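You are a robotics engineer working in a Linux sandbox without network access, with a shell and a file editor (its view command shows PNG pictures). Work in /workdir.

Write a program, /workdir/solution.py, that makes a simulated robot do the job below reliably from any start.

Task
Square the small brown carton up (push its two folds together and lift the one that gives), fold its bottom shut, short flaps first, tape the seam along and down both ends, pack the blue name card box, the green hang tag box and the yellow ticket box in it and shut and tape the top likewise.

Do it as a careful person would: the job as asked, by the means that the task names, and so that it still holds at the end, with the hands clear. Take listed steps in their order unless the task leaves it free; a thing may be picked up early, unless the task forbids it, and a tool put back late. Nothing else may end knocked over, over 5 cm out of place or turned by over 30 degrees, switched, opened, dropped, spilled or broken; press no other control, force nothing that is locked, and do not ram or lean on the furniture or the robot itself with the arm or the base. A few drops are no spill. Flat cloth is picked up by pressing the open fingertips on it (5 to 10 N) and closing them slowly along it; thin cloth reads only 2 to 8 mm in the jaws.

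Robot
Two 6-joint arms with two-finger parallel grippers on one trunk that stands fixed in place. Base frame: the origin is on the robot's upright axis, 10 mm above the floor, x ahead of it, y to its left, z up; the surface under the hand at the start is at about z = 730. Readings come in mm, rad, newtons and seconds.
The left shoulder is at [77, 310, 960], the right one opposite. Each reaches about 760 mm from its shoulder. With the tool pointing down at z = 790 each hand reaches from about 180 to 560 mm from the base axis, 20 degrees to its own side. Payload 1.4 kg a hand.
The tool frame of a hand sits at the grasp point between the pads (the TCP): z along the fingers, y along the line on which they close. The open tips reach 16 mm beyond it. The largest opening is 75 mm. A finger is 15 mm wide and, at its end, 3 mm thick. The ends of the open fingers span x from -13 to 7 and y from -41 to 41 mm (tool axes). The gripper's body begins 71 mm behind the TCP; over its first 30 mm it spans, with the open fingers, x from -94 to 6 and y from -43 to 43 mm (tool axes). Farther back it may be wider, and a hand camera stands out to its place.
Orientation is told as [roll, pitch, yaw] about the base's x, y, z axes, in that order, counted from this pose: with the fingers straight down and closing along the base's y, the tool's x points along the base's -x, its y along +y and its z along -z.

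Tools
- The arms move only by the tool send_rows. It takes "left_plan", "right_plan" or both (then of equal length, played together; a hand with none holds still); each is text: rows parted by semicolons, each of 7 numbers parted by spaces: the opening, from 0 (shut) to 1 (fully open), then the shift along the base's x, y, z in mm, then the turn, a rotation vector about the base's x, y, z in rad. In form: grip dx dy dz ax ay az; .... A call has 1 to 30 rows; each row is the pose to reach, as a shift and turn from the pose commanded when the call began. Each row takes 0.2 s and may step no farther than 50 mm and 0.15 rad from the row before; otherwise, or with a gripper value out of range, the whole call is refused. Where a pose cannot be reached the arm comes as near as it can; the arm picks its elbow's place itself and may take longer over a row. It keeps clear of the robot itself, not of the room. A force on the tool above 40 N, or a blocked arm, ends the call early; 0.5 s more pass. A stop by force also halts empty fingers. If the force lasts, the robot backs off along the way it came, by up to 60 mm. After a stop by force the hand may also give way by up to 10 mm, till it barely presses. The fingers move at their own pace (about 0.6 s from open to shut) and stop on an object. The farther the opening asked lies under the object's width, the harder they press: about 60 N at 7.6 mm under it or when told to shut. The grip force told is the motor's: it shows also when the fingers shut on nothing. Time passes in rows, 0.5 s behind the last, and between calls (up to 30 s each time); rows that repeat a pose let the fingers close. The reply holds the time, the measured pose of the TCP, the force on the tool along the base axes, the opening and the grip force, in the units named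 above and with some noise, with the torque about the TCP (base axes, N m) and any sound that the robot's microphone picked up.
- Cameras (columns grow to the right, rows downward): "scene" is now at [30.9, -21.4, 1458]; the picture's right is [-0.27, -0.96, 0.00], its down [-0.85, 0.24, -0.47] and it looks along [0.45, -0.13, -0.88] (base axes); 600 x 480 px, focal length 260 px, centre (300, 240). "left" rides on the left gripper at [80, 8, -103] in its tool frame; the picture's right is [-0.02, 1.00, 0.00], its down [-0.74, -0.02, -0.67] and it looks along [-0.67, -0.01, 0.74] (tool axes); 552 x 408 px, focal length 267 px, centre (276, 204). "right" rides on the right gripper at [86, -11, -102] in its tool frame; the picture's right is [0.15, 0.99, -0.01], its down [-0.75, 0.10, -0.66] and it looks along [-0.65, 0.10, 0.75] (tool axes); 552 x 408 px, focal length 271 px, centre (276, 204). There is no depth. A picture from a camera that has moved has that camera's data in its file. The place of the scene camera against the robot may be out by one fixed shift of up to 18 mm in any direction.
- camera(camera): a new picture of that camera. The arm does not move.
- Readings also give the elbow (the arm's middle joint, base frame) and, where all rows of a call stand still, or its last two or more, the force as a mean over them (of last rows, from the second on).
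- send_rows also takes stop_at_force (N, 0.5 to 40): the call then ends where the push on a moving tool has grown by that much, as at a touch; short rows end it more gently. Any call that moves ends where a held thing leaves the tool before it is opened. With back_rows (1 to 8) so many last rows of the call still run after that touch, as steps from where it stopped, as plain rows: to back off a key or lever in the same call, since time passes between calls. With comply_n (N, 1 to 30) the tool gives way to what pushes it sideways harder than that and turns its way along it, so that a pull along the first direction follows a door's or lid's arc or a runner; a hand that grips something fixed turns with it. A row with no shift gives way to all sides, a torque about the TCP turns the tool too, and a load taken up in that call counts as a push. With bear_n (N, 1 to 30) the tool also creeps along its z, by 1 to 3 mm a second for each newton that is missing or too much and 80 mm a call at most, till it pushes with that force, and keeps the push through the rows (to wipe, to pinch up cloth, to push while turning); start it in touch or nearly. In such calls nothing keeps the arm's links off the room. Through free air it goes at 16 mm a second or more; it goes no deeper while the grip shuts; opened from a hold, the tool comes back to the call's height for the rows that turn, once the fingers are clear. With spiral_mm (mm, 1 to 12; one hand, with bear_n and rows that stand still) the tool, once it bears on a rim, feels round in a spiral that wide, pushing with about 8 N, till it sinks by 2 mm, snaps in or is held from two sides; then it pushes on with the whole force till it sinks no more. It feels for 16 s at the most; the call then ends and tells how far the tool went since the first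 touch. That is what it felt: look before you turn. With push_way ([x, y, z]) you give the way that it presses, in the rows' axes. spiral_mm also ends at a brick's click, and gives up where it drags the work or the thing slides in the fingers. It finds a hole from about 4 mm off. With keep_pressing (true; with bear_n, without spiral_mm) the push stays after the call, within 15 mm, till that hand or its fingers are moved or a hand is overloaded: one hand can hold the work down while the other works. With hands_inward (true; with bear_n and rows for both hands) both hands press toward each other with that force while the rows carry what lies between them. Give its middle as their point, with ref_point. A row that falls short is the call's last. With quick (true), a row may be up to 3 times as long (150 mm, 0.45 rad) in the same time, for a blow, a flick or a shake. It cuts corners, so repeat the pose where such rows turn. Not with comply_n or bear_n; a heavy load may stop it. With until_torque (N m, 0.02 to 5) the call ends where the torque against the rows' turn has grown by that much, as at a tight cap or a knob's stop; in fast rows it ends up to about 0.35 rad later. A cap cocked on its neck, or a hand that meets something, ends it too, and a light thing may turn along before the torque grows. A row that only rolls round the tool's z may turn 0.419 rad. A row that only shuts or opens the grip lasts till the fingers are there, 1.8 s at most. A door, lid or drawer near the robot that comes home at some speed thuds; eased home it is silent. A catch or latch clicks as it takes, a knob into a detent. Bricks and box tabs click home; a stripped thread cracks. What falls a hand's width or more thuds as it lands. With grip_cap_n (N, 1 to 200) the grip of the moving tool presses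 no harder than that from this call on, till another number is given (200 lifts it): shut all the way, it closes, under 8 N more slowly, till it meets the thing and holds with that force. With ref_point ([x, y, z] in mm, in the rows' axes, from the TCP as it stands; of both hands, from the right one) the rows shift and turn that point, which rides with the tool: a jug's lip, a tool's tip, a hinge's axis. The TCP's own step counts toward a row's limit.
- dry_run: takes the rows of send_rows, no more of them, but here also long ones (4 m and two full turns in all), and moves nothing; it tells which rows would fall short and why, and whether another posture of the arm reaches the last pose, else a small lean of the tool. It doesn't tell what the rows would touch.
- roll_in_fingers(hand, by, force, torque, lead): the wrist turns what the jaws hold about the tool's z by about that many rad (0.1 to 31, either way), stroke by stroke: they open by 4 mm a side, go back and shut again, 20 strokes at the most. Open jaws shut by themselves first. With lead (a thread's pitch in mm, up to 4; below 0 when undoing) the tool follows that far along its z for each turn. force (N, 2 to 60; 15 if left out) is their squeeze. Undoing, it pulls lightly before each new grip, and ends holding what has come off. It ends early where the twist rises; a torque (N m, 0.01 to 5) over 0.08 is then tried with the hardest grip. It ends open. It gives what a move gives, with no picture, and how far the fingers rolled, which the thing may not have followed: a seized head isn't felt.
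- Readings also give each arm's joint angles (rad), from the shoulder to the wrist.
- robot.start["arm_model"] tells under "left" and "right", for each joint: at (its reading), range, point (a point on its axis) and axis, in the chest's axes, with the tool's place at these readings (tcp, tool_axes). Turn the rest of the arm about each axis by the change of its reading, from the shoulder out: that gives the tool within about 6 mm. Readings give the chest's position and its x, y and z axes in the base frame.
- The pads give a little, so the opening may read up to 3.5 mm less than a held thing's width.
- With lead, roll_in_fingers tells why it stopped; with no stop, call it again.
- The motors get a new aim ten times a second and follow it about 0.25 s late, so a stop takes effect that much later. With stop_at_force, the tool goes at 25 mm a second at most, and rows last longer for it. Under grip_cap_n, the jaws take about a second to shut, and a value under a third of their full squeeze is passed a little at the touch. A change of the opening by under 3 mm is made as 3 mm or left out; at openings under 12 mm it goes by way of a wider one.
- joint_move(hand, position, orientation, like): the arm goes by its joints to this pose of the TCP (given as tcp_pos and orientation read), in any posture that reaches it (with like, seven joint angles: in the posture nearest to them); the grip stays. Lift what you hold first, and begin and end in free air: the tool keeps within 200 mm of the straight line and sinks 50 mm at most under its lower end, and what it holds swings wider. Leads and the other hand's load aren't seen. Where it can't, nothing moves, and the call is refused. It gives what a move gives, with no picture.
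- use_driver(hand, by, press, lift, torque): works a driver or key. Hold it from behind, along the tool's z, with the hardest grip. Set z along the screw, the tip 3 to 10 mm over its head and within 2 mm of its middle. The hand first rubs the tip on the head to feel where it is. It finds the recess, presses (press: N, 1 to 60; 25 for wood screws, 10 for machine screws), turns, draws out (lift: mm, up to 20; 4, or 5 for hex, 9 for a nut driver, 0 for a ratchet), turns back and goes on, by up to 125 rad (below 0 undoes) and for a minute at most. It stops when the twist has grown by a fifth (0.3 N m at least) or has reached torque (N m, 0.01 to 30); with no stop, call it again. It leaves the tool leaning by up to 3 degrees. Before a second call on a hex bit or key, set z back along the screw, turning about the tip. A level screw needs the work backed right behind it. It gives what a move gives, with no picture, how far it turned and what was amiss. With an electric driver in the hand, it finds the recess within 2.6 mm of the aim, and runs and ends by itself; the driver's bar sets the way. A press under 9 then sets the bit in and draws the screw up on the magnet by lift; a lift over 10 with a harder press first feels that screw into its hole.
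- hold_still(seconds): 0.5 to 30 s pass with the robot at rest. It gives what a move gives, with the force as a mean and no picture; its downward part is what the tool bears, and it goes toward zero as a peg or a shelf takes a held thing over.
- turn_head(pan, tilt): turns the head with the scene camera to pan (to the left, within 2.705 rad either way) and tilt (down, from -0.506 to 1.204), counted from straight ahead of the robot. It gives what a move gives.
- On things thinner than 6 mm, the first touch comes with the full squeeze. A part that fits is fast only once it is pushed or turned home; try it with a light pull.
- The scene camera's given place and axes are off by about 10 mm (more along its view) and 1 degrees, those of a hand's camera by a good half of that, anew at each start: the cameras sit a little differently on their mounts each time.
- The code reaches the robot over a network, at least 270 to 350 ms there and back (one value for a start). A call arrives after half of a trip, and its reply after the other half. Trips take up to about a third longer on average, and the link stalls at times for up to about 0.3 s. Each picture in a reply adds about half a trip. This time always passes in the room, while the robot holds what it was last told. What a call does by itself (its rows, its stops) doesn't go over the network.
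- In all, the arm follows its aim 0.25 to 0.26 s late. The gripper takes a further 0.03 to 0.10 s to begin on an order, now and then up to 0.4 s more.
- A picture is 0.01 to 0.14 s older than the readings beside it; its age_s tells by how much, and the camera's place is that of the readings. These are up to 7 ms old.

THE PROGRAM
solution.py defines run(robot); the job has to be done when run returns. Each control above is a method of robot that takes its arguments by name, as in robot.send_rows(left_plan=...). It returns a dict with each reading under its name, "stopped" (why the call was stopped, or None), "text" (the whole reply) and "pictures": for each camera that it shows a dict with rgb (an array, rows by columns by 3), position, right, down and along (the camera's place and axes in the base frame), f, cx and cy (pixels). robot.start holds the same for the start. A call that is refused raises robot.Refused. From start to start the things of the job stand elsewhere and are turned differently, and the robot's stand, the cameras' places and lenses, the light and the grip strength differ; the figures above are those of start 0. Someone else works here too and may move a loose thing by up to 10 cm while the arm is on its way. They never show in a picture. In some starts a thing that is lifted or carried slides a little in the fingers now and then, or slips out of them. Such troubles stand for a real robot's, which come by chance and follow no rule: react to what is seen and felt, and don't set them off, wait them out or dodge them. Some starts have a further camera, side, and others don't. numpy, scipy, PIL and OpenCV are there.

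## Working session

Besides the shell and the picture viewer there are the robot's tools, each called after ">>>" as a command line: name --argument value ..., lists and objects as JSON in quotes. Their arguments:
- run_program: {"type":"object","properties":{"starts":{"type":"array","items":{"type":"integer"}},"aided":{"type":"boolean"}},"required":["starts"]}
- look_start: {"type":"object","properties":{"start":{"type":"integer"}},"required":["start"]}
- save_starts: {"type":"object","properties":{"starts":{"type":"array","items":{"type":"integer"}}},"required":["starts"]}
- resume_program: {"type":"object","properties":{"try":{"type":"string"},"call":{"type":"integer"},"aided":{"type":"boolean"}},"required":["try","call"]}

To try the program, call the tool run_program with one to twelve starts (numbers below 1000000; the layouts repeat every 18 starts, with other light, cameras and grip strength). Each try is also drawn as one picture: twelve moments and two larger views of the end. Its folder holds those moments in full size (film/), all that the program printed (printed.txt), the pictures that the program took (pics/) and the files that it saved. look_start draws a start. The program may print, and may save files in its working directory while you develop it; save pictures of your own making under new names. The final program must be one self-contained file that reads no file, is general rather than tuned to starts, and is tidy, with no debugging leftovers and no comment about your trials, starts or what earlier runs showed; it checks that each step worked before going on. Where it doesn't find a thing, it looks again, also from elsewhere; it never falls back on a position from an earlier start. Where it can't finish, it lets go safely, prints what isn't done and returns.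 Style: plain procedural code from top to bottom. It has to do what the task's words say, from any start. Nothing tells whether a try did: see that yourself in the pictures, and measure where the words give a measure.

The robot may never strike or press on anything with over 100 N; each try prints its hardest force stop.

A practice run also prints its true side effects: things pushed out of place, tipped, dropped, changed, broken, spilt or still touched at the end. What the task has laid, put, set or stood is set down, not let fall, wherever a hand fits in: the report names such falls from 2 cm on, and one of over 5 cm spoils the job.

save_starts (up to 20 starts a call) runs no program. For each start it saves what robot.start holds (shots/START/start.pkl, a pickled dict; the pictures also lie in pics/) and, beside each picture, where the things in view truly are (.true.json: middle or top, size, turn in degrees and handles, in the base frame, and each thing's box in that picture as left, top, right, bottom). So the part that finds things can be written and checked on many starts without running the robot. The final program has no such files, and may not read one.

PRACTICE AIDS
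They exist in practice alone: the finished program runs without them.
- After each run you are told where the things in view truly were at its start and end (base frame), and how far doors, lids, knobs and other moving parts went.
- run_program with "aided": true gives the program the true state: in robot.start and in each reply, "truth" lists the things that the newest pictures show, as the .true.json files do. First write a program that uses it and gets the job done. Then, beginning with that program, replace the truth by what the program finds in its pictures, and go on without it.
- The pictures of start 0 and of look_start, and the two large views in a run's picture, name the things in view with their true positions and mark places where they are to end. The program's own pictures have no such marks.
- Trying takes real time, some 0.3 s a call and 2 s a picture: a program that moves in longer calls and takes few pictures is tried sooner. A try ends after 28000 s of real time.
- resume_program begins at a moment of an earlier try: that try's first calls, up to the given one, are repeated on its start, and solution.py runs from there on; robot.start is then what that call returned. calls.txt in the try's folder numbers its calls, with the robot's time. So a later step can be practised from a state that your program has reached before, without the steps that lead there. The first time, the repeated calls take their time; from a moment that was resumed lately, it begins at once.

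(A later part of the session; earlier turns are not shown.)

>>> run_program --starts '[182,184,186,187,188,191,193,196,198,199,201,212]'

```text
start 182: the program ran to its end; ended at 1631 s after 671 calls; force stops 0; side effects: none; picture: runs/126_start182/film.png
truly, at the start (base frame, mm): blue name card box middle [359.0, 54.0, 750.0], turned -6.0 degrees; small brown carton inside top [319.0, -131.0, 807.0], turned -75.0 degrees; green hang tag box middle [301.0, 190.0, 750.0], turned 82.0 degrees; yellow ticket box middle [467.0, 122.0, 750.0], turned 165.0 degrees; small brown carton front bottom flap middle [279.0, -142.0, 735.0], turned to 0.0 degrees (shut 90.0, open 0.0); small brown carton left bottom flap middle [272.0, -102.0, 742.0], turned to 0.0 degrees (shut 90.0, open 0.0); small brown carton left wall middle [347.0, -82.0, 742.0], turned to 2.0 degrees (shut 90.0, open 0.0); small brown carton back bottom flap middle [316.0, -277.0, 744.0], turned to 0.0 degrees (shut 90.0, open 0.0); small brown carton back wall middle [394.0, -255.0, 744.0], turned to 178.0 degrees (shut 90.0, open 0.0); small brown carton left top flap middle [421.0, -61.0, 742.0], turned to 0.0 degrees (shut 90.0, open 0.0); small brown carton front top flap middle [436.0, -99.0, 735.0], turned to 0.0 degrees (shut 90.0, open 0.0); small brown carton back top flap middle [473.0, -234.0, 744.0], turned to 0.0 degrees (shut 90.0, open 0.0); leaflet middle [680.0, -180.0, 866.0], turned -84.0 degrees
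truly, at the end (base frame, mm): small brown carton middle [430.0, 174.0, 781.0], turned -8.0 degrees; blue name card box middle [426.0, 143.0, 757.0], turned -8.0 degrees; green hang tag box middle [422.0, 69.0, 757.0], turned 172.0 degrees; yellow ticket box middle [422.0, 92.0, 791.0], turned -99.0 degrees; red tape gun middle [483.0, -524.0, 763.0], turned -40.0 degrees; small brown carton left top flap middle [347.0, 114.0, 823.0], turned to 90.3 degrees (shut 90.0, open 0.0); small brown carton front top flap middle [425.0, 139.0, 827.0], turned to 90.2 degrees (shut 90.0, open 0.0); small brown carton left wall middle [311.0, 118.0, 781.0], turned to 88.5 degrees (shut 90.0, open 0.0)
truly, parts that move: small brown carton front bottom flap turns from 90 (shut) to 0 (open) degrees: 0 at the start, -4.9 to 90.4 on the way, 90 at the end; small brown carton left bottom flap turns from 90 (shut) to 0 (open) degrees: 0 at the start, 0 to 159.7 on the way, 89.7 at the end; small brown carton left wall turns from 90 (shut) to 0 (open) degrees: 2 at the start, 2 to 135 on the way, 88.5 at the end; small brown carton back bottom flap turns from 90 (shut) to 0 (open) degrees: 0 at the start, -4.4 to 90.4 on the way, 90 at the end; small brown carton back wall turns from 90 (shut) to 0 (open) degrees: 178 at the start, 45 to 178 on the way, 91.5 at the end; small brown carton left top flap turns from 90 (shut) to 0 (open) degrees: 0 at the start, -1.9 to 155.7 on the way, 90.3 at the end; small brown carton front top flap turns from 90 (shut) to 0 (open) degrees: 0 at the start, -2.1 to 90.4 on the way, 90.2 at the end; small brown carton back top flap turns from 90 (shut) to 0 (open) degrees: 0 at the start, -2.1 to 90.4 on the way, 90.4 at the end
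The carton is packed, and taped at the bottom and the top.

start 184: the program ran to its end; ended at 1690 s after 662 calls; force stops 0; side effects: none; picture: runs/126_start184/film.png
truly, at the start (base frame, mm): small brown carton middle [332.0, -135.0, 739.0], turned -93.0 degrees; blue name card box middle [216.0, 116.0, 753.0], turned -56.0 degrees; small brown carton inside top [293.0, -133.0, 810.0], turned -93.0 degrees; green hang tag box middle [467.0, 127.0, 753.0], turned -155.0 degrees; yellow ticket box middle [349.0, 198.0, 753.0], turned 151.0 degrees; small brown carton left wall middle [334.0, -95.0, 745.0], turned to 2.0 degrees (shut 90.0, open 0.0); small brown carton left bottom flap middle [257.0, -91.0, 745.0], turned to 0.0 degrees (shut 90.0, open 0.0); small brown carton front bottom flap middle [251.0, -131.0, 739.0], turned to 0.0 degrees (shut 90.0, open 0.0); small brown carton left top flap middle [412.0, -100.0, 745.0], turned to 0.0 degrees (shut 90.0, open 0.0); small brown carton front top flap middle [413.0, -140.0, 739.0], turned to 0.0 degrees (shut 90.0, open 0.0); small brown carton back wall middle [324.0, -275.0, 747.0], turned to 178.0 degrees (shut 90.0, open 0.0); small brown carton back bottom flap middle [243.0, -270.0, 747.0], turned to 0.0 degrees (shut 90.0, open 0.0); small brown carton back top flap middle [405.0, -280.0, 747.0], turned to 0.0 degrees (shut 90.0, open 0.0); leaflet middle [698.0, -227.0, 870.0], turned -92.0 degrees
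truly, at the end (base frame, mm): small brown carton middle [449.0, 153.0, 784.0], turned -11.0 degrees; blue name card box middle [442.0, 123.0, 760.0], turned -11.0 degrees; small brown carton inside top [436.0, 83.0, 745.0], turned -11.0 degrees; green hang tag box middle [425.0, 50.0, 760.0], turned 168.0 degrees; yellow ticket box middle [433.0, 74.0, 792.0], turned -101.0 degrees; red tape gun middle [333.0, -543.0, 766.0], turned 8.0 degrees; small brown carton left top flap middle [363.0, 97.0, 826.0], turned to 90.0 degrees (shut 90.0, open 0.0)
truly, parts that move: small brown carton left wall turns from 90 (shut) to 0 (open) degrees: 2 at the start, 2 to 135 on the way, 88.7 at the end; small brown carton left bottom flap turns from 90 (shut) to 0 (open) degrees: 0 at the start, 0 to 159.9 on the way, 89.7 at the end; small brown carton front bottom flap turns from 90 (shut) to 0 (open) degrees: 0 at the start, -4.8 to 90.4 on the way, 90 at the end; small brown carton left top flap turns from 90 (shut) to 0 (open) degrees: 0 at the start, -1.7 to 155.7 on the way, 90 at the end; small brown carton front top flap turns from 90 (shut) to 0 (open) degrees: 0 at the start, -2.2 to 90.4 on the way, 90.4 at the end; small brown carton back wall turns from 90 (shut) to 0 (open) degrees: 178 at the start, 45 to 178 on the way, 91.3 at the end; small brown carton back bottom flap turns from 90 (shut) to 0 (open) degrees: 0 at the start, -5 to 90.4 on the way, 90.1 at the end; small brown carton back top flap turns from 90 (shut) to 0 (open) degrees: 0 at the start, -2.1 to 90.3 on the way, 90.3 at the end
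The carton is packed, and taped at the bottom and the top.

start 186: the program ran to its end; ended at 1679 s after 653 calls; force stops 0; side effects: none; picture: runs/126_start186/film.png
truly, at the start (base frame, mm): small brown carton middle [353.0, -149.0, 744.0], turned -83.0 degrees; blue name card box middle [452.0, 46.0, 760.0], turned -81.0 degrees; small brown carton inside top [314.0, -153.0, 816.0], turned -83.0 degrees; green hang tag box middle [290.0, 114.0, 760.0], turned 148.0 degrees; yellow ticket box middle [610.0, 116.0, 760.0], turned 1.0 degrees; small brown carton left bottom flap middle [271.0, -118.0, 750.0], turned to 0.0 degrees (shut 90.0, open 0.0); small brown carton left wall middle [348.0, -109.0, 750.0], turned to 2.0 degrees (shut 90.0, open 0.0); small brown carton front bottom flap middle [272.0, -159.0, 744.0], turned to 0.0 degrees (shut 90.0, open 0.0); small brown carton left top flap middle [425.0, -99.0, 750.0], turned to 0.0 degrees (shut 90.0, open 0.0); small brown carton front top flap middle [434.0, -138.0, 744.0], turned to 0.0 degrees (shut 90.0, open 0.0); small brown carton back bottom flap middle [290.0, -298.0, 753.0], turned to 0.0 degrees (shut 90.0, open 0.0); small brown carton back wall middle [371.0, -287.0, 753.0], turned to 178.0 degrees (shut 90.0, open 0.0); small brown carton back top flap middle [451.0, -277.0, 753.0], turned to 0.0 degrees (shut 90.0, open 0.0); leaflet middle [712.0, -190.0, 875.0], turned -84.0 degrees
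truly, at the end (base frame, mm): small brown carton middle [454.0, 172.0, 790.0], turned -9.0 degrees; blue name card box middle [447.0, 143.0, 767.0], turned -8.0 degrees; green hang tag box middle [436.0, 69.0, 767.0], turned 171.0 degrees; yellow ticket box middle [441.0, 90.0, 801.0], turned 81.0 degrees; red tape gun middle [352.0, -591.0, 771.0], turned 68.0 degrees; small brown carton left top flap middle [369.0, 114.0, 831.0], turned to 90.3 degrees (shut 90.0, open 0.0); small brown carton front top flap middle [449.0, 137.0, 835.0], turned to 90.2 degrees (shut 90.0, open 0.0); small brown carton left wall middle [334.0, 118.0, 790.0], turned to 89.0 degrees (shut 90.0, open 0.0)
truly, parts that move: small brown carton left bottom flap turns from 90 (shut) to 0 (open) degrees: 0 at the start, 0 to 158.8 on the way, 89.7 at the end; small brown carton left wall turns from 90 (shut) to 0 (open) degrees: 2 at the start, 2 to 135 on the way, 89 at the end; small brown carton front bottom flap turns from 90 (shut) to 0 (open) degrees: 0 at the start, -3.5 to 90.4 on the way, 90 at the end; small brown carton left top flap turns from 90 (shut) to 0 (open) degrees: 0 at the start, -1.8 to 155.9 on the way, 90.3 at the end; small brown carton front top flap turns from 90 (shut) to 0 (open) degrees: 0 at the start, -0.8 to 90.3 on the way, 90.2 at the end; small brown carton back bottom flap turns from 90 (shut) to 0 (open) degrees: 0 at the start, -3.6 to 90.4 on the way, 90 at the end; small brown carton back wall turns from 90 (shut) to 0 (open) degrees: 178 at the start, 45 to 178 on the way, 91 at the end; small brown carton back top flap turns from 90 (shut) to 0 (open) degrees: 0 at the start, -1.6 to 90.4 on the way, 90.4 at the end
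The carton is packed, and taped at the bottom and the top.

start 187: the program ran to its end; ended at 1741 s after 681 calls; force stops 0; side effects: none; picture: runs/126_start187/film.png
truly, at the start (base frame, mm): blue name card box middle [475.0, 6.0, 766.0], turned 175.0 degrees; small brown carton inside top [493.0, -198.0, 823.0], turned -102.0 degrees; green hang tag box middle [491.0, 162.0, 766.0], turned -11.0 degrees; yellow ticket box middle [642.0, 138.0, 766.0], turned -136.0 degrees; small brown carton left bottom flap middle [464.0, -151.0, 758.0], turned to 0.0 degrees (shut 90.0, open 0.0); small brown carton front bottom flap middle [452.0, -189.0, 751.0], turned to 0.0 degrees (shut 90.0, open 0.0); small brown carton back bottom flap middle [424.0, -327.0, 760.0], turned to 0.0 degrees (shut 90.0, open 0.0); small brown carton left wall middle [540.0, -166.0, 758.0], turned to 2.0 degrees (shut 90.0, open 0.0); small brown carton right bottom flap middle [420.0, -367.0, 754.0], turned to -0.0 degrees (shut 90.0, open 0.0); small brown carton back wall middle [504.0, -343.0, 760.0], turned to 178.0 degrees (shut 90.0, open 0.0); small brown carton left top flap middle [616.0, -182.0, 758.0], turned to 0.0 degrees (shut 90.0, open 0.0); small brown carton front top flap middle [612.0, -222.0, 751.0], turned to 0.0 degrees (shut 90.0, open 0.0); small brown carton back top flap middle [584.0, -359.0, 760.0], turned to 0.0 degrees (shut 90.0, open 0.0)
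truly, at the end (base frame, mm): small brown carton middle [436.0, 127.0, 797.0], turned -5.0 degrees; blue name card box middle [435.0, 90.0, 773.0], turned 174.0 degrees; small brown carton inside top [429.0, 56.0, 757.0], turned -5.0 degrees; green hang tag box middle [431.0, 19.0, 773.0], turned -7.0 degrees; yellow ticket box middle [433.0, 44.0, 805.0], turned -95.0 degrees; red tape gun middle [536.0, -596.0, 779.0], turned -5.0 degrees
truly, parts that move: small brown carton left bottom flap turns from 90 (shut) to 0 (open) degrees: 0 at the start, 0 to 159.9 on the way, 89.7 at the end; small brown carton front bottom flap turns from 90 (shut) to 0 (open) degrees: 0 at the start, -2.7 to 90.3 on the way, 90 at the end; small brown carton back bottom flap turns from 90 (shut) to 0 (open) degrees: 0 at the start, -14.3 to 90.4 on the way, 90 at the end; small brown carton left wall turns from 90 (shut) to 0 (open) degrees: 2 at the start, 2 to 135 on the way, 87.7 at the end; small brown carton right bottom flap turns from 90 (shut) to 0 (open) degrees: -0 at the start, -0 to 152.1 on the way, 89.7 at the end; small brown carton back wall turns from 90 (shut) to 0 (open) degrees: 178 at the start, 45 to 178 on the way, 92.3 at the end; small brown carton left top flap turns from 90 (shut) to 0 (open) degrees: 0 at the start, -2.5 to 155 on the way, 90.3 at the end; small brown carton front top flap turns from 90 (shut) to 0 (open) degrees: 0 at the start, -1.2 to 90.4 on the way, 90.2 at the end
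The carton is packed, and taped at the bottom and the top.

start 188: the program ran to its end; ended at 1787 s after 727 calls; force stops 1, the hardest at 56 N; side effects: none; picture: runs/126_start188/film.png
truly, at the start (base frame, mm): small brown carton middle [371.0, -106.0, 740.0], turned -82.0 degrees; blue name card box middle [249.0, 232.0, 756.0], turned -115.0 degrees; small brown carton inside top [332.0, -112.0, 811.0], turned -82.0 degrees; green hang tag box middle [436.0, 98.0, 756.0], turned 95.0 degrees; yellow ticket box middle [438.0, 277.0, 756.0], turned 11.0 degrees; small brown carton left bottom flap middle [288.0, -77.0, 746.0], turned to 0.0 degrees (shut 90.0, open 0.0); small brown carton left wall middle [365.0, -66.0, 746.0], turned to 2.0 degrees (shut 90.0, open 0.0); small brown carton front bottom flap middle [290.0, -118.0, 740.0], turned to 0.0 degrees (shut 90.0, open 0.0); small brown carton left top flap middle [442.0, -55.0, 746.0], turned to 0.0 degrees (shut 90.0, open 0.0); small brown carton front top flap middle [451.0, -94.0, 740.0], turned to 0.0 degrees (shut 90.0, open 0.0); small brown carton back bottom flap middle [310.0, -256.0, 749.0], turned to 0.0 degrees (shut 90.0, open 0.0); small brown carton back wall middle [391.0, -244.0, 749.0], turned to 178.0 degrees (shut 90.0, open 0.0); small brown carton back top flap middle [471.0, -233.0, 749.0], turned to 0.0 degrees (shut 90.0, open 0.0); leaflet middle [681.0, -78.0, 871.0], turned -79.0 degrees
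truly, at the end (base frame, mm): small brown carton middle [422.0, -4.0, 785.0], turned -28.0 degrees; blue name card box middle [407.0, -33.0, 763.0], turned 152.0 degrees; small brown carton inside top [389.0, -68.0, 746.0], turned -28.0 degrees; green hang tag box middle [374.0, -98.0, 763.0], turned 153.0 degrees; yellow ticket box middle [385.0, -77.0, 798.0], turned 63.0 degrees; red tape gun middle [465.0, -507.0, 767.0], turned 15.0 degrees
truly, parts that move: small brown carton left bottom flap turns from 90 (shut) to 0 (open) degrees: 0 at the start, 0 to 158.9 on the way, 89.7 at the end; small brown carton left wall turns from 90 (shut) to 0 (open) degrees: 2 at the start, 2 to 135 on the way, 89.1 at the end; small brown carton front bottom flap turns from 90 (shut) to 0 (open) degrees: 0 at the start, -2.9 to 90.4 on the way, 90 at the end; small brown carton left top flap turns from 90 (shut) to 0 (open) degrees: 0 at the start, -2.2 to 155.5 on the way, 90 at the end; small brown carton front top flap turns from 90 (shut) to 0 (open) degrees: 0 at the start, -1.6 to 90.4 on the way, 90.3 at the end; small brown carton back bottom flap turns from 90 (shut) to 0 (open) degrees: 0 at the start, -2.9 to 90.4 on the way, 90 at the end; small brown carton back wall turns from 90 (shut) to 0 (open) degrees: 178 at the start, 45 to 178 on the way, 90.9 at the end; small brown carton back top flap turns from 90 (shut) to 0 (open) degrees: 0 at the start, -2.5 to 90.3 on the way, 90.3 at the end
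The carton is packed, and taped at the bottom and the top.

start 191: the program ran to its end; ended at 1969 s after 769 calls; force stops 1, the hardest at 40 N; side effects: none; picture: runs/126_start191/film.png
truly, at the start (base frame, mm): blue name card box middle [357.0, 25.0, 761.0], turned -24.0 degrees; small brown carton inside top [376.0, -168.0, 816.0], turned -85.0 degrees; green hang tag box middle [495.0, 44.0, 761.0], turned 36.0 degrees; yellow ticket box middle [656.0, 61.0, 761.0], turned -112.0 degrees; small brown carton left bottom flap middle [335.0, -131.0, 751.0], turned to 0.0 degrees (shut 90.0, open 0.0); small brown carton front bottom flap middle [335.0, -171.0, 744.0], turned to 0.0 degrees (shut 90.0, open 0.0); small brown carton left wall middle [412.0, -124.0, 751.0], turned to 2.0 degrees (shut 90.0, open 0.0); small brown carton back bottom flap middle [347.0, -311.0, 753.0], turned to 0.0 degrees (shut 90.0, open 0.0); small brown carton back wall middle [428.0, -303.0, 753.0], turned to 178.0 degrees (shut 90.0, open 0.0); small brown carton left top flap middle [489.0, -117.0, 751.0], turned to 0.0 degrees (shut 90.0, open 0.0); small brown carton front top flap middle [497.0, -157.0, 744.0], turned to 0.0 degrees (shut 90.0, open 0.0); small brown carton back top flap middle [509.0, -296.0, 753.0], turned to 0.0 degrees (shut 90.0, open 0.0)
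truly, at the end (base frame, mm): small brown carton middle [447.0, 115.0, 790.0], turned -8.0 degrees; blue name card box middle [443.0, 84.0, 768.0], turned -7.0 degrees; small brown carton inside top [436.0, 44.0, 750.0], turned -8.0 degrees; green hang tag box middle [436.0, 12.0, 768.0], turned -8.0 degrees; yellow ticket box middle [436.0, 35.0, 803.0], turned 82.0 degrees; red tape gun middle [463.0, -539.0, 772.0], turned -7.0 degrees
truly, parts that move: small brown carton left bottom flap turns from 90 (shut) to 0 (open) degrees: 0 at the start, 0 to 89.9 on the way, 89.7 at the end; small brown carton front bottom flap turns from 90 (shut) to 0 (open) degrees: 0 at the start, 0 to 90.1 on the way, 90.1 at the end; small brown carton left wall turns from 90 (shut) to 0 (open) degrees: 2 at the start, 2 to 87.4 on the way, 87.3 at the end; small brown carton back bottom flap turns from 90 (shut) to 0 (open) degrees: 0 at the start, 0 to 90.2 on the way, 90.2 at the end; small brown carton back wall turns from 90 (shut) to 0 (open) degrees: 178 at the start, 92.6 to 178 on the way, 92.7 at the end; small brown carton left top flap turns from 90 (shut) to 0 (open) degrees: 0 at the start, 0 to 153.9 on the way, 90 at the end; small brown carton front top flap turns from 90 (shut) to 0 (open) degrees: 0 at the start, -0.1 to 90.4 on the way, 90.4 at the end; small brown carton back top flap turns from 90 (shut) to 0 (open) degrees: 0 at the start, -1.4 to 90.3 on the way, 90.3 at the end
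The carton is packed, and taped at the bottom and the top.

start 193: the program ran to its end; ended at 1626 s after 652 calls; force stops 0; side effects: none; picture: runs/126_start193/film.png
truly, at the start (base frame, mm): small brown carton middle [268.0, -211.0, 742.0], turned -65.0 degrees; blue name card box middle [500.0, -56.0, 756.0], turned -17.0 degrees; small brown carton inside top [232.0, -228.0, 814.0], turned -65.0 degrees; green hang tag box middle [214.0, 105.0, 756.0], turned -149.0 degrees; yellow ticket box middle [347.0, 18.0, 756.0], turned -123.0 degrees; small brown carton front top flap middle [342.0, -177.0, 742.0], turned to 0.0 degrees (shut 90.0, open 0.0); small brown carton left top flap middle [321.0, -142.0, 749.0], turned to 0.0 degrees (shut 90.0, open 0.0); small brown carton left wall middle [251.0, -175.0, 749.0], turned to 2.0 degrees (shut 90.0, open 0.0); small brown carton back top flap middle [401.0, -303.0, 751.0], turned to 0.0 degrees (shut 90.0, open 0.0); small brown carton back wall middle [328.0, -338.0, 751.0], turned to 178.0 degrees (shut 90.0, open 0.0); small brown carton front bottom flap middle [194.0, -246.0, 742.0], turned to 0.0 degrees (shut 90.0, open 0.0); small brown carton left bottom flap middle [181.0, -208.0, 749.0], turned to 0.0 degrees (shut 90.0, open 0.0); small brown carton back bottom flap middle [254.0, -372.0, 751.0], turned to 0.0 degrees (shut 90.0, open 0.0); leaflet middle [696.0, -351.0, 873.0], turned -93.0 degrees; red tape gun middle [385.0, -640.0, 770.0], turned 32.0 degrees
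truly, at the end (base frame, mm): small brown carton middle [446.0, 106.0, 788.0], turned -7.0 degrees; blue name card box middle [448.0, 74.0, 764.0], turned -8.0 degrees; small brown carton inside top [438.0, 35.0, 748.0], turned -7.0 degrees; green hang tag box middle [434.0, 3.0, 764.0], turned 172.0 degrees; yellow ticket box middle [436.0, 27.0, 795.0], turned 81.0 degrees; red tape gun middle [387.0, -641.0, 770.0], turned 29.0 degrees
truly, parts that move: small brown carton front top flap turns from 90 (shut) to 0 (open) degrees: 0 at the start, -3.7 to 90.4 on the way, 90.3 at the end; small brown carton left top flap turns from 90 (shut) to 0 (open) degrees: 0 at the start, -1.9 to 154.5 on the way, 90.1 at the end; small brown carton left wall turns from 90 (shut) to 0 (open) degrees: 2 at the start, 2 to 135 on the way, 88.2 at the end; small brown carton back top flap turns from 90 (shut) to 0 (open) degrees: 0 at the start, -2.2 to 90.4 on the way, 90.4 at the end; small brown carton back wall turns from 90 (shut) to 0 (open) degrees: 178 at the start, 45 to 178 on the way, 91.8 at the end; small brown carton front bottom flap turns from 90 (shut) to 0 (open) degrees: 0 at the start, -5.3 to 90.3 on the way, 90 at the end; small brown carton left bottom flap turns from 90 (shut) to 0 (open) degrees: 0 at the start, 0 to 157.7 on the way, 89.7 at the end; small brown carton back bottom flap turns from 90 (shut) to 0 (open) degrees: 0 at the start, -4.6 to 90.4 on the way, 90 at the end
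The carton is packed, and taped at the bottom and the top.

start 196: the program ran to its end; ended at 1783 s after 686 calls; force stops 0; side effects: none; picture: runs/126_start196/film.png
truly, at the start (base frame, mm): small brown carton middle [424.0, -162.0, 750.0], turned -85.0 degrees; blue name card box middle [404.0, 37.0, 764.0], turned -4.0 degrees; small brown carton inside top [385.0, -165.0, 821.0], turned -85.0 degrees; green hang tag box middle [636.0, 88.0, 764.0], turned 57.0 degrees; yellow ticket box middle [509.0, 126.0, 764.0], turned 92.0 degrees; small brown carton left bottom flap middle [344.0, -129.0, 756.0], turned to 0.0 degrees (shut 90.0, open 0.0); small brown carton front bottom flap middle [343.0, -169.0, 750.0], turned to 0.0 degrees (shut 90.0, open 0.0); small brown carton left wall middle [421.0, -122.0, 756.0], turned to 2.0 degrees (shut 90.0, open 0.0); small brown carton back bottom flap middle [356.0, -308.0, 758.0], turned to 0.0 degrees (shut 90.0, open 0.0); small brown carton back wall middle [437.0, -301.0, 758.0], turned to 178.0 degrees (shut 90.0, open 0.0); small brown carton left top flap middle [498.0, -115.0, 756.0], turned to 0.0 degrees (shut 90.0, open 0.0); small brown carton front top flap middle [505.0, -155.0, 750.0], turned to 0.0 degrees (shut 90.0, open 0.0); small brown carton back top flap middle [518.0, -294.0, 758.0], turned to 0.0 degrees (shut 90.0, open 0.0)
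truly, at the end (base frame, mm): small brown carton middle [444.0, 114.0, 795.0], turned -5.0 degrees; blue name card box middle [441.0, 83.0, 771.0], turned -5.0 degrees; small brown carton inside top [438.0, 43.0, 756.0], turned -5.0 degrees; green hang tag box middle [437.0, 7.0, 771.0], turned -6.0 degrees; yellow ticket box middle [435.0, 33.0, 803.0], turned -95.0 degrees
truly, parts that move: small brown carton left bottom flap turns from 90 (shut) to 0 (open) degrees: 0 at the start, 0 to 160.1 on the way, 89.7 at the end; small brown carton front bottom flap turns from 90 (shut) to 0 (open) degrees: 0 at the start, -3.8 to 90.3 on the way, 90 at the end; small brown carton left wall turns from 90 (shut) to 0 (open) degrees: 2 at the start, 2 to 135 on the way, 88.5 at the end; small brown carton back bottom flap turns from 90 (shut) to 0 (open) degrees: 0 at the start, -3.8 to 90.4 on the way, 90.2 at the end; small brown carton back wall turns from 90 (shut) to 0 (open) degrees: 178 at the start, 45 to 178 on the way, 91.5 at the end; small brown carton left top flap turns from 90 (shut) to 0 (open) degrees: 0 at the start, -1.9 to 155.3 on the way, 90.3 at the end; small brown carton front top flap turns from 90 (shut) to 0 (open) degrees: 0 at the start, -0.1 to 90.4 on the way, 90.2 at the end; small brown carton back top flap turns from 90 (shut) to 0 (open) degrees: 0 at the start, -1.7 to 90.4 on the way, 90.4 at the end
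The carton is packed, and taped at the bottom and the top.

start 198: the program ran to its end; ended at 1790 s after 710 calls; force stops 0; side effects: none; picture: runs/126_start198/film.png
truly, at the start (base frame, mm): small brown carton middle [400.0, -184.0, 732.0], turned -114.0 degrees; blue name card box middle [371.0, 41.0, 749.0], turned -133.0 degrees; small brown carton inside top [364.0, -168.0, 804.0], turned -114.0 degrees; green hang tag box middle [456.0, 264.0, 749.0], turned -3.0 degrees; yellow ticket box middle [503.0, 59.0, 749.0], turned 29.0 degrees; small brown carton left bottom flap middle [345.0, -116.0, 738.0], turned to 0.0 degrees (shut 90.0, open 0.0); small brown carton left wall middle [416.0, -147.0, 738.0], turned to 2.0 degrees (shut 90.0, open 0.0); small brown carton front bottom flap middle [326.0, -151.0, 732.0], turned to 0.0 degrees (shut 90.0, open 0.0); small brown carton left top flap middle [487.0, -178.0, 738.0], turned to 0.0 degrees (shut 90.0, open 0.0); small brown carton front top flap middle [475.0, -216.0, 732.0], turned to 0.0 degrees (shut 90.0, open 0.0); small brown carton back bottom flap middle [270.0, -280.0, 741.0], turned to 0.0 degrees (shut 90.0, open 0.0); small brown carton back wall middle [345.0, -312.0, 741.0], turned to 178.0 degrees (shut 90.0, open 0.0); small brown carton back top flap middle [419.0, -345.0, 741.0], turned to 0.0 degrees (shut 90.0, open 0.0); leaflet middle [718.0, -192.0, 863.0], turned -102.0 degrees
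truly, at the end (base frame, mm): small brown carton middle [453.0, 138.0, 777.0], turned -8.0 degrees; blue name card box middle [440.0, 104.0, 754.0], turned -8.0 degrees; small brown carton inside top [444.0, 67.0, 738.0], turned -8.0 degrees; green hang tag box middle [429.0, 33.0, 754.0], turned -7.0 degrees; yellow ticket box middle [439.0, 53.0, 791.0], turned 81.0 degrees; red tape gun middle [549.0, -561.0, 759.0], turned -6.0 degrees
truly, parts that move: small brown carton left bottom flap turns from 90 (shut) to 0 (open) degrees: 0 at the start, 0 to 159 on the way, 89.7 at the end; small brown carton left wall turns from 90 (shut) to 0 (open) degrees: 2 at the start, 2 to 135 on the way, 90.5 at the end; small brown carton front bottom flap turns from 90 (shut) to 0 (open) degrees: 0 at the start, -4.7 to 90.3 on the way, 90.2 at the end; small brown carton left top flap turns from 90 (shut) to 0 (open) degrees: 0 at the start, -1.8 to 128.3 on the way, 90.3 at the end; small brown carton front top flap turns from 90 (shut) to 0 (open) degrees: 0 at the start, -1.4 to 90.4 on the way, 90.4 at the end; small brown carton back bottom flap turns from 90 (shut) to 0 (open) degrees: 0 at the start, -4.1 to 90.4 on the way, 90.2 at the end; small brown carton back wall turns from 90 (shut) to 0 (open) degrees: 178 at the start, 45 to 178 on the way, 89.5 at the end; small brown carton back top flap turns from 90 (shut) to 0 (open) degrees: 0 at the start, -1.8 to 90.4 on the way, 90.4 at the end
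The carton is packed, and taped at the bottom and the top.

start 199: the program ran to its end; ended at 1706 s after 679 calls; force stops 0; side effects: none; picture: runs/126_start199/film.png
truly, at the start (base frame, mm): small brown carton middle [417.0, -110.0, 733.0], turned -74.0 degrees; blue name card box middle [674.0, 186.0, 747.0], turned -142.0 degrees; small brown carton inside top [379.0, -122.0, 805.0], turned -74.0 degrees; green hang tag box middle [417.0, 88.0, 747.0], turned -115.0 degrees; yellow ticket box middle [682.0, 11.0, 747.0], turned 146.0 degrees; small brown carton front bottom flap middle [339.0, -134.0, 733.0], turned to 0.0 degrees (shut 90.0, open 0.0); small brown carton left bottom flap middle [331.0, -94.0, 740.0], turned to 0.0 degrees (shut 90.0, open 0.0); small brown carton left wall middle [405.0, -72.0, 740.0], turned to 2.0 degrees (shut 90.0, open 0.0); small brown carton back bottom flap middle [378.0, -268.0, 742.0], turned to 0.0 degrees (shut 90.0, open 0.0); small brown carton back wall middle [456.0, -245.0, 742.0], turned to 178.0 degrees (shut 90.0, open 0.0); small brown carton front top flap middle [495.0, -87.0, 733.0], turned to 0.0 degrees (shut 90.0, open 0.0); small brown carton left top flap middle [480.0, -50.0, 740.0], turned to 0.0 degrees (shut 90.0, open 0.0); small brown carton back top flap middle [534.0, -222.0, 742.0], turned to 0.0 degrees (shut 90.0, open 0.0)
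truly, at the end (base frame, mm): small brown carton middle [458.0, 131.0, 779.0], turned -13.0 degrees; blue name card box middle [452.0, 100.0, 755.0], turned 168.0 degrees; green hang tag box middle [436.0, 29.0, 755.0], turned -11.0 degrees; yellow ticket box middle [441.0, 50.0, 786.0], turned -104.0 degrees
truly, parts that move: small brown carton front bottom flap turns from 90 (shut) to 0 (open) degrees: 0 at the start, -4 to 90.4 on the way, 90 at the end; small brown carton left bottom flap turns from 90 (shut) to 0 (open) degrees: 0 at the start, 0 to 159.5 on the way, 89.7 at the end; small brown carton left wall turns from 90 (shut) to 0 (open) degrees: 2 at the start, 2 to 135 on the way, 87.9 at the end; small brown carton back bottom flap turns from 90 (shut) to 0 (open) degrees: 0 at the start, -3.9 to 90.4 on the way, 90 at the end; small brown carton back wall turns from 90 (shut) to 0 (open) degrees: 178 at the start, 45 to 178 on the way, 92.1 at the end; small brown carton front top flap turns from 90 (shut) to 0 (open) degrees: 0 at the start, -2.1 to 90.4 on the way, 90.4 at the end; small brown carton left top flap turns from 90 (shut) to 0 (open) degrees: 0 at the start, -2.2 to 154.2 on the way, 90 at the end; small brown carton back top flap turns from 90 (shut) to 0 (open) degrees: 0 at the start, -1.7 to 90.3 on the way, 90.3 at the end
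The carton is packed, and taped at the bottom and the top.

start 201: the program ran to its end; ended at 1702 s after 673 calls; force stops 0; side effects: none; picture: runs/126_start201/film.png
truly, at the start (base frame, mm): small brown carton middle [438.0, -61.0, 740.0], turned 18.0 degrees; blue name card box middle [524.0, 152.0, 756.0], turned 93.0 degrees; small brown carton inside top [450.0, -98.0, 812.0], turned 18.0 degrees; green hang tag box middle [353.0, 124.0, 756.0], turned 104.0 degrees; yellow ticket box middle [678.0, 163.0, 756.0], turned -123.0 degrees; small brown carton left wall middle [400.0, -73.0, 747.0], turned to 2.0 degrees (shut 90.0, open 0.0); small brown carton left bottom flap middle [423.0, -147.0, 747.0], turned to 0.0 degrees (shut 90.0, open 0.0); small brown carton left top flap middle [376.0, 1.0, 747.0], turned to 0.0 degrees (shut 90.0, open 0.0); small brown carton front bottom flap middle [463.0, -138.0, 740.0], turned to 0.0 degrees (shut 90.0, open 0.0); small brown carton front top flap middle [413.0, 17.0, 740.0], turned to 0.0 degrees (shut 90.0, open 0.0); small brown carton back wall middle [571.0, -18.0, 749.0], turned to 178.0 degrees (shut 90.0, open 0.0); small brown carton back bottom flap middle [596.0, -95.0, 749.0], turned to 0.0 degrees (shut 90.0, open 0.0); small brown carton back top flap middle [546.0, 60.0, 749.0], turned to 0.0 degrees (shut 90.0, open 0.0)
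truly, at the end (base frame, mm): small brown carton middle [446.0, 117.0, 786.0], turned -5.0 degrees; blue name card box middle [438.0, 87.0, 763.0], turned 175.0 degrees; small brown carton inside top [440.0, 46.0, 746.0], turned -5.0 degrees; green hang tag box middle [431.0, 13.0, 763.0], turned 176.0 degrees; yellow ticket box middle [438.0, 31.0, 798.0], turned -95.0 degrees; red tape gun middle [577.0, -463.0, 767.0], turned -23.0 degrees
truly, parts that move: small brown carton left wall turns from 90 (shut) to 0 (open) degrees: 2 at the start, 2 to 135 on the way, 89.5 at the end; small brown carton left bottom flap turns from 90 (shut) to 0 (open) degrees: 0 at the start, 0 to 158.1 on the way, 89.8 at the end; small brown carton left top flap turns from 90 (shut) to 0 (open) degrees: 0 at the start, -1.6 to 155.1 on the way, 90.1 at the end; small brown carton front bottom flap turns from 90 (shut) to 0 (open) degrees: 0 at the start, -2.2 to 90.3 on the way, 90 at the end; small brown carton front top flap turns from 90 (shut) to 0 (open) degrees: 0 at the start, -0.4 to 90.4 on the way, 90.3 at the end; small brown carton back wall turns from 90 (shut) to 0 (open) degrees: 178 at the start, 45 to 178 on the way, 90.5 at the end; small brown carton back bottom flap turns from 90 (shut) to 0 (open) degrees: 0 at the start, -1.7 to 90.4 on the way, 90 at the end; small brown carton back top flap turns from 90 (shut) to 0 (open) degrees: 0 at the start, -2.1 to 90.4 on the way, 90.4 at the end
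The carton is packed, and taped at the bottom and the top.

start 212: the program ran to its end; ended at 1790 s after 710 calls; force stops 0; side effects: none; picture: runs/126_start212/film.png
truly, at the start (base frame, mm): blue name card box middle [530.0, -48.0, 767.0], turned 75.0 degrees; small brown carton inside top [495.0, -238.0, 822.0], turned -115.0 degrees; green hang tag box middle [654.0, 31.0, 767.0], turned -136.0 degrees; yellow ticket box middle [401.0, 11.0, 767.0], turned 100.0 degrees; small brown carton back bottom flap middle [399.0, -348.0, 759.0], turned to 0.0 degrees (shut 90.0, open 0.0); small brown carton front bottom flap middle [458.0, -220.0, 750.0], turned to 0.0 degrees (shut 90.0, open 0.0); small brown carton left bottom flap middle [478.0, -186.0, 756.0], turned to 0.0 degrees (shut 90.0, open 0.0); small brown carton back wall middle [473.0, -381.0, 759.0], turned to 178.0 degrees (shut 90.0, open 0.0); small brown carton left wall middle [548.0, -218.0, 756.0], turned to 2.0 degrees (shut 90.0, open 0.0); small brown carton back top flap middle [547.0, -415.0, 759.0], turned to 0.0 degrees (shut 90.0, open 0.0); small brown carton front top flap middle [605.0, -288.0, 750.0], turned to 0.0 degrees (shut 90.0, open 0.0); small brown carton left top flap middle [619.0, -250.0, 756.0], turned to 0.0 degrees (shut 90.0, open 0.0)
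truly, at the end (base frame, mm): small brown carton middle [437.0, 126.0, 796.0], turned -3.0 degrees; blue name card box middle [433.0, 96.0, 774.0], turned -2.0 degrees; small brown carton inside top [433.0, 54.0, 756.0], turned -3.0 degrees; green hang tag box middle [431.0, 26.0, 774.0], turned 179.0 degrees; yellow ticket box middle [435.0, 35.0, 810.0], turned -93.0 degrees
truly, parts that move: small brown carton back bottom flap turns from 90 (shut) to 0 (open) degrees: 0 at the start, -3 to 90.4 on the way, 90.2 at the end; small brown carton front bottom flap turns from 90 (shut) to 0 (open) degrees: 0 at the start, -3.2 to 90.3 on the way, 90.2 at the end; small brown carton left bottom flap turns from 90 (shut) to 0 (open) degrees: 0 at the start, 0 to 155.8 on the way, 89.7 at the end; small brown carton back wall turns from 90 (shut) to 0 (open) degrees: 178 at the start, 45 to 178 on the way, 92 at the end; small brown carton left wall turns from 90 (shut) to 0 (open) degrees: 2 at the start, 2 to 135 on the way, 88 at the end; small brown carton back top flap turns from 90 (shut) to 0 (open) degrees: 0 at the start, -2.4 to 90.4 on the way, 90.3 at the end; small brown carton front top flap turns from 90 (shut) to 0 (open) degrees: 0 at the start, -4.7 to 90.4 on the way, 90.4 at the end; small brown carton left top flap turns from 90 (shut) to 0 (open) degrees: 0 at the start, -2 to 154.9 on the way, 90.2 at the end
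The carton is packed, and taped at the bottom and the top.
```

View /workdir/runs/126_start188/film.png

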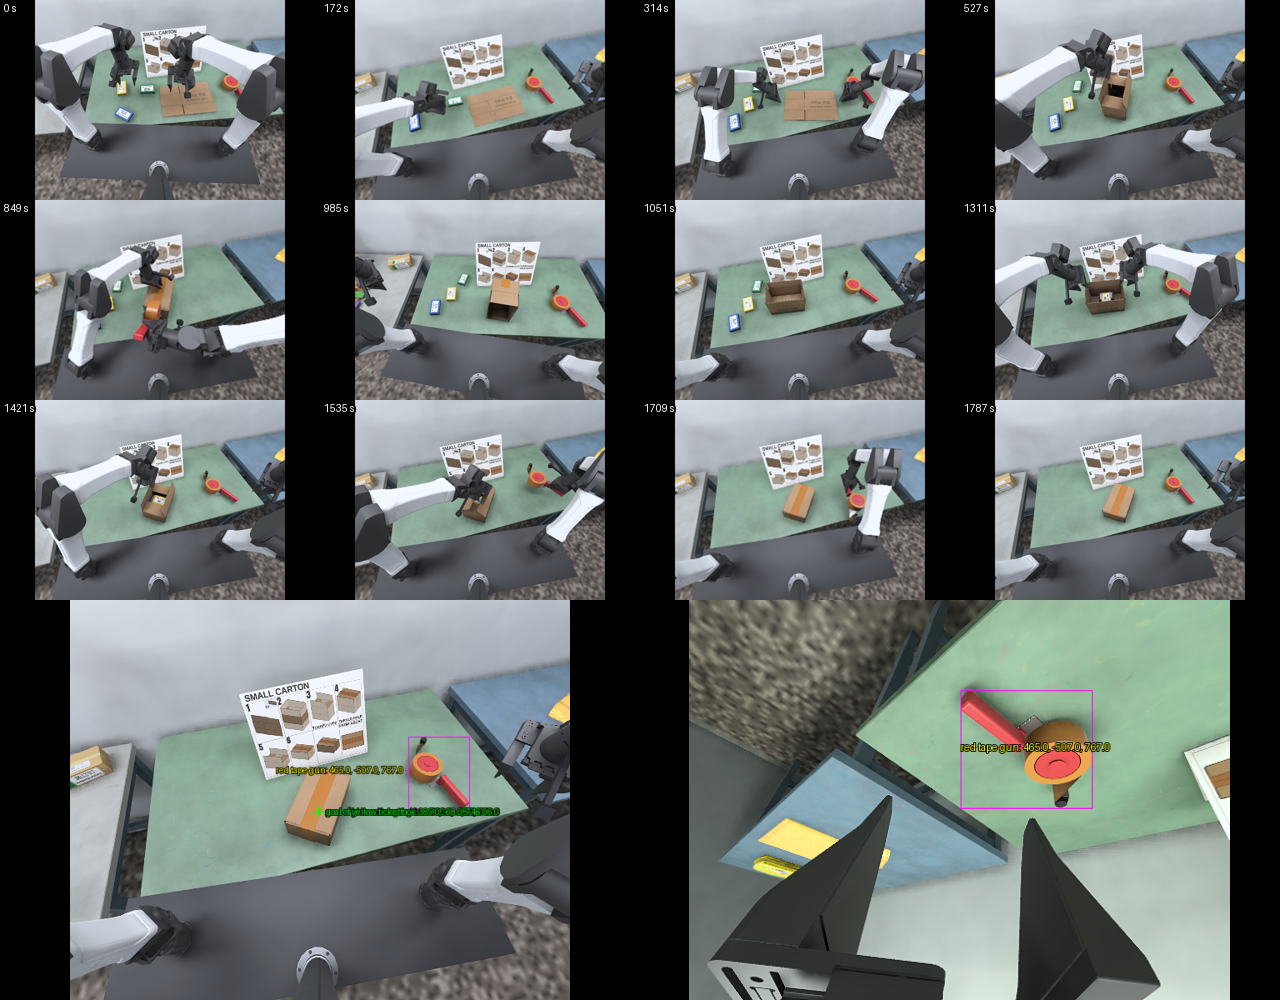

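View /workdir/runs/126_start191/film.png

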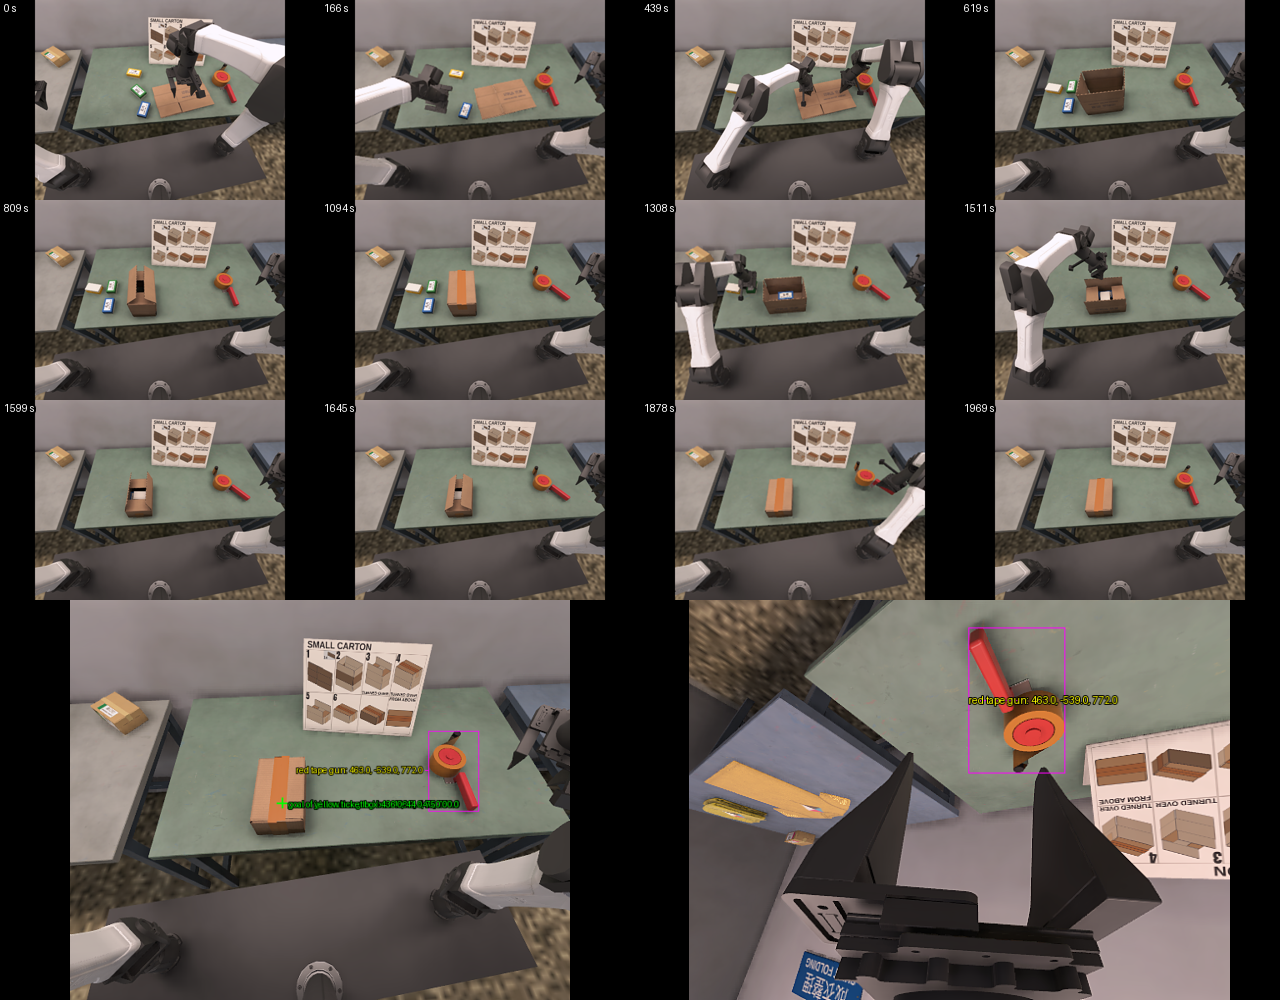

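```bash
cd /workdir; for s in 182 184 186 187 188 191 193 196 198 199 201 212; do echo "== $s"; grep -n -i -E "stopped|thud|force on" runs/126_start$s/calls.txt | cut -c1-260 | head -8; done; head -3 runs/126_start188/calls.txt | cut -c1-400; cat dev/cl.py
```

```text
== 182
== 184
== 186
== 187
== 188
== 191
== 193
== 196
== 198
== 199
== 201
== 212
1 2.9 s send_rows
2 6.6 s send_rows
3 8.0 s turn_head
"""usage: cl.py run from to -> compact list of calls"""
import glob,os,sys
sys.path.insert(0,'/workdir/dev'); from at import pic_at
d=glob.glob('/workdir/runs/*'+sys.argv[1])[-1]; a,b=map(int,sys.argv[2:4])
calls=[l.split() for l in open(d+'/calls.txt')]
print(''.join(' %s:%s%s'%(c[0],c[1].split('.')[0],os.path.basename(pic_at(d,int(c[0]))).split('_')[1][0]) if c[-1]=='camera' else {'s':'.','j':'J','t':'T'}.get(c[-1][0],'?') for c in calls if a<=int(c[0])<=b))
```

```bash
cd /workdir; ls runs/126_start188 | head; ls runs/126_start188/pics | head -5; ls runs/126_start188/pics | wc -l; cat runs/126_start188/printed.txt | head; cat dev/at.py; python3 dev/cl.py 126_start188 1 730; echo;  python3 dev/cl.py 126_start191 1 770
```

```text
calls.txt
film
film.png
pics
printed.txt
solution.py
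000_left.json
000_left.png
000_right.json
000_right.png
000_scene.json
230
The carton is packed, and taped at the bottom and the top.
"""usage: at.py run:call[:x0,y0,x1,y1] ... -> montage of the pictures taken at or just before these calls"""
import sys,glob,os,cv2,numpy as np
def pic_at(d,call):
    calls=[l.split() for l in open(d+'/calls.txt')]
    pics=sorted((f for f in glob.glob(d+'/pics/*.png') if not os.path.basename(f).startswith('000')),key=lambda f:int(os.path.basename(f).split('_')[0]))
    later=sum(1 for c in calls if c[-1]=='camera' and int(c[0])>call)
    return pics[len(pics)-1-later]
if __name__=='__main__':
    ims=[]; box=None
    for a in sys.argv[1:]:
        r,c,*b=a.split(':'); box=tuple(map(int,b[0].split(','))) if b else box
        f=pic_at(glob.glob('/workdir/runs/*'+r)[-1],int(c)); print(f); im=cv2.imread(f)
        if box: im=im[box[1]:box[3],box[0]:box[2]]
        k=480/im.shape[1]; ims.append(cv2.resize(im,None,fx=k,fy=k,interpolation=cv2.INTER_CUBIC))
    n=min(3,len(ims)) if len(ims)!=4 else 2; h=max(i.shape[0] for i in ims); M=np.zeros((h*-(-len(ims)//n),480*n,3),np.uint8)
    for k,i in enumerate(ims): M[k//n*h:k//n*h+i.shape[0],k%n*480:k%n*480+i.shape[1]]=i
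    cv2.imwrite('/workdir/dev/m1.png',M)
..T 4:8s. 6:14l. 8:17l. 10:20l. 12:26l. 14:31l. 16:34l. 18:37l.... 23:55r. 25:58r. 27:62r. 29:68r. 31:74r. 33:78r. 35:83r. 37:87s 38:90s 39:91s. 41:106r... 45:131l.. 48:141l........ 57:163s.. 60:174l. 62:179l........... 74:206s 75:208s.. 78:217s..... 84:234s.. 87:243s................ 104:277s 105:279s.. 108:289s..... 114:305s.. 117:313s............ 130:337s....... 138:373s.. 141:384s........ 150:408s.. 153:417s................. 171:452s. 173:460s........ 182:483s. 184:490s.......... 195:521s. 197:526s......... 207:553s... 211:568s............. 225:599s 226:600s. 228:606r. 230:619r................ 247:646r.. 250:666r........... 262:686s...................... 285:735r.................... 306:762r............................... 338:826r............................... 370:898s 371:899s 372:900s... 376:925s..............J. 393:982sT 395:985sT.. 399:1000s......... 409:1023s. 411:1028s....... 419:1051s. 421:1056l.. 424:1064l. 426:1068l. 428:1072l. 430:1078l........ 439:1096s.......... 450:1126l.. 453:1135l. 455:1138l. 457:1141l. 459:1147l............ 472:1175l. 474:1181l........ 483:1200s........... 495:1229l.. 498:1237l. 500:1240l. 502:1243l. 504:1250l........ 513:1268s........ 522:1287l.. 525:1296l. 527:1299l.. 530:1310s................. 548:1346s. 550:1354s.......... 561:1378s. 563:1385s.......... 574:1415s. 576:1421s......... 586:1447s... 590:1462s............ 603:1492s 604:1493s. 606:1499r.. 609:1518r....... 617:1534s.................. 636:1578r.............. 651:1599r............................. 681:1662r.....................J..... 709:1732s 710:1733s. 712:1738r. 714:1750r........... 726:1773r.

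..T 4:7s. 6:14l. 8:17l. 10:19l. 12:22l. 14:24l. 16:32l. 18:34l... 22:51r. 24:55r. 26:60r. 28:65r. 30:71r. 32:74r. 34:78r. 36:82s 37:85s 38:86s. 40:101r.. 43:123l. 45:130l........... 57:157s.. 60:168l. 62:175l......... 72:195s.. 75:207l. 77:213l.......... 88:238s.. 91:248l....... 99:272s. 101:281l.... 106:301s. 108:310l.... 113:329s. 115:336l...... 122:352s. 124:360l...... 131:379s. 133:386l.... 138:402s. 140:408l...... 147:427s 148:429s.. 151:439s..... 157:458s.. 160:467s............. 174:492s.... 179:508s 180:510s.. 183:519s............. 197:544s....... 205:580s.. 208:592s......... 218:618s.. 221:628s.................. 240:664s. 242:672s........ 251:696s. 253:703s......... 263:732s. 265:737s....... 273:762s.. 276:776s............. 290:807s 291:808s. 293:814r. 295:828r............... 311:856r.. 314:876r......... 324:894s................. 342:939r................... 362:965r........................... 390:1023r............................. 420:1094s 421:1095s 422:1095s... 426:1120s.......... 437:1163s.. 440:1173s......... 450:1196s. 452:1202l. 454:1205l.. 457:1214l. 459:1218l. 461:1224l........ 470:1242s.......... 481:1273l. 483:1277l.. 486:1286l. 488:1290l. 490:1297l........... 502:1323l. 504:1330l........ 513:1348s........... 525:1379l. 527:1382l.. 530:1392l. 532:1396l. 534:1401l....... 542:1420s......... 552:1443l. 554:1446l.. 557:1456l.. 560:1465s.................. 579:1503s. 581:1511s......... 591:1535s. 593:1542s......... 603:1570s. 605:1574s....... 613:1598s.. 616:1612s............. 630:1643s 631:1644s. 633:1650r.. 636:1669r........... 648:1690s.................... 669:1737r..................... 691:1766r.............................. 722:1828r........................ 747:1894s 748:1895s. 750:1900r. 752:1914r. 754:1927r............. 768:1954r.
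```

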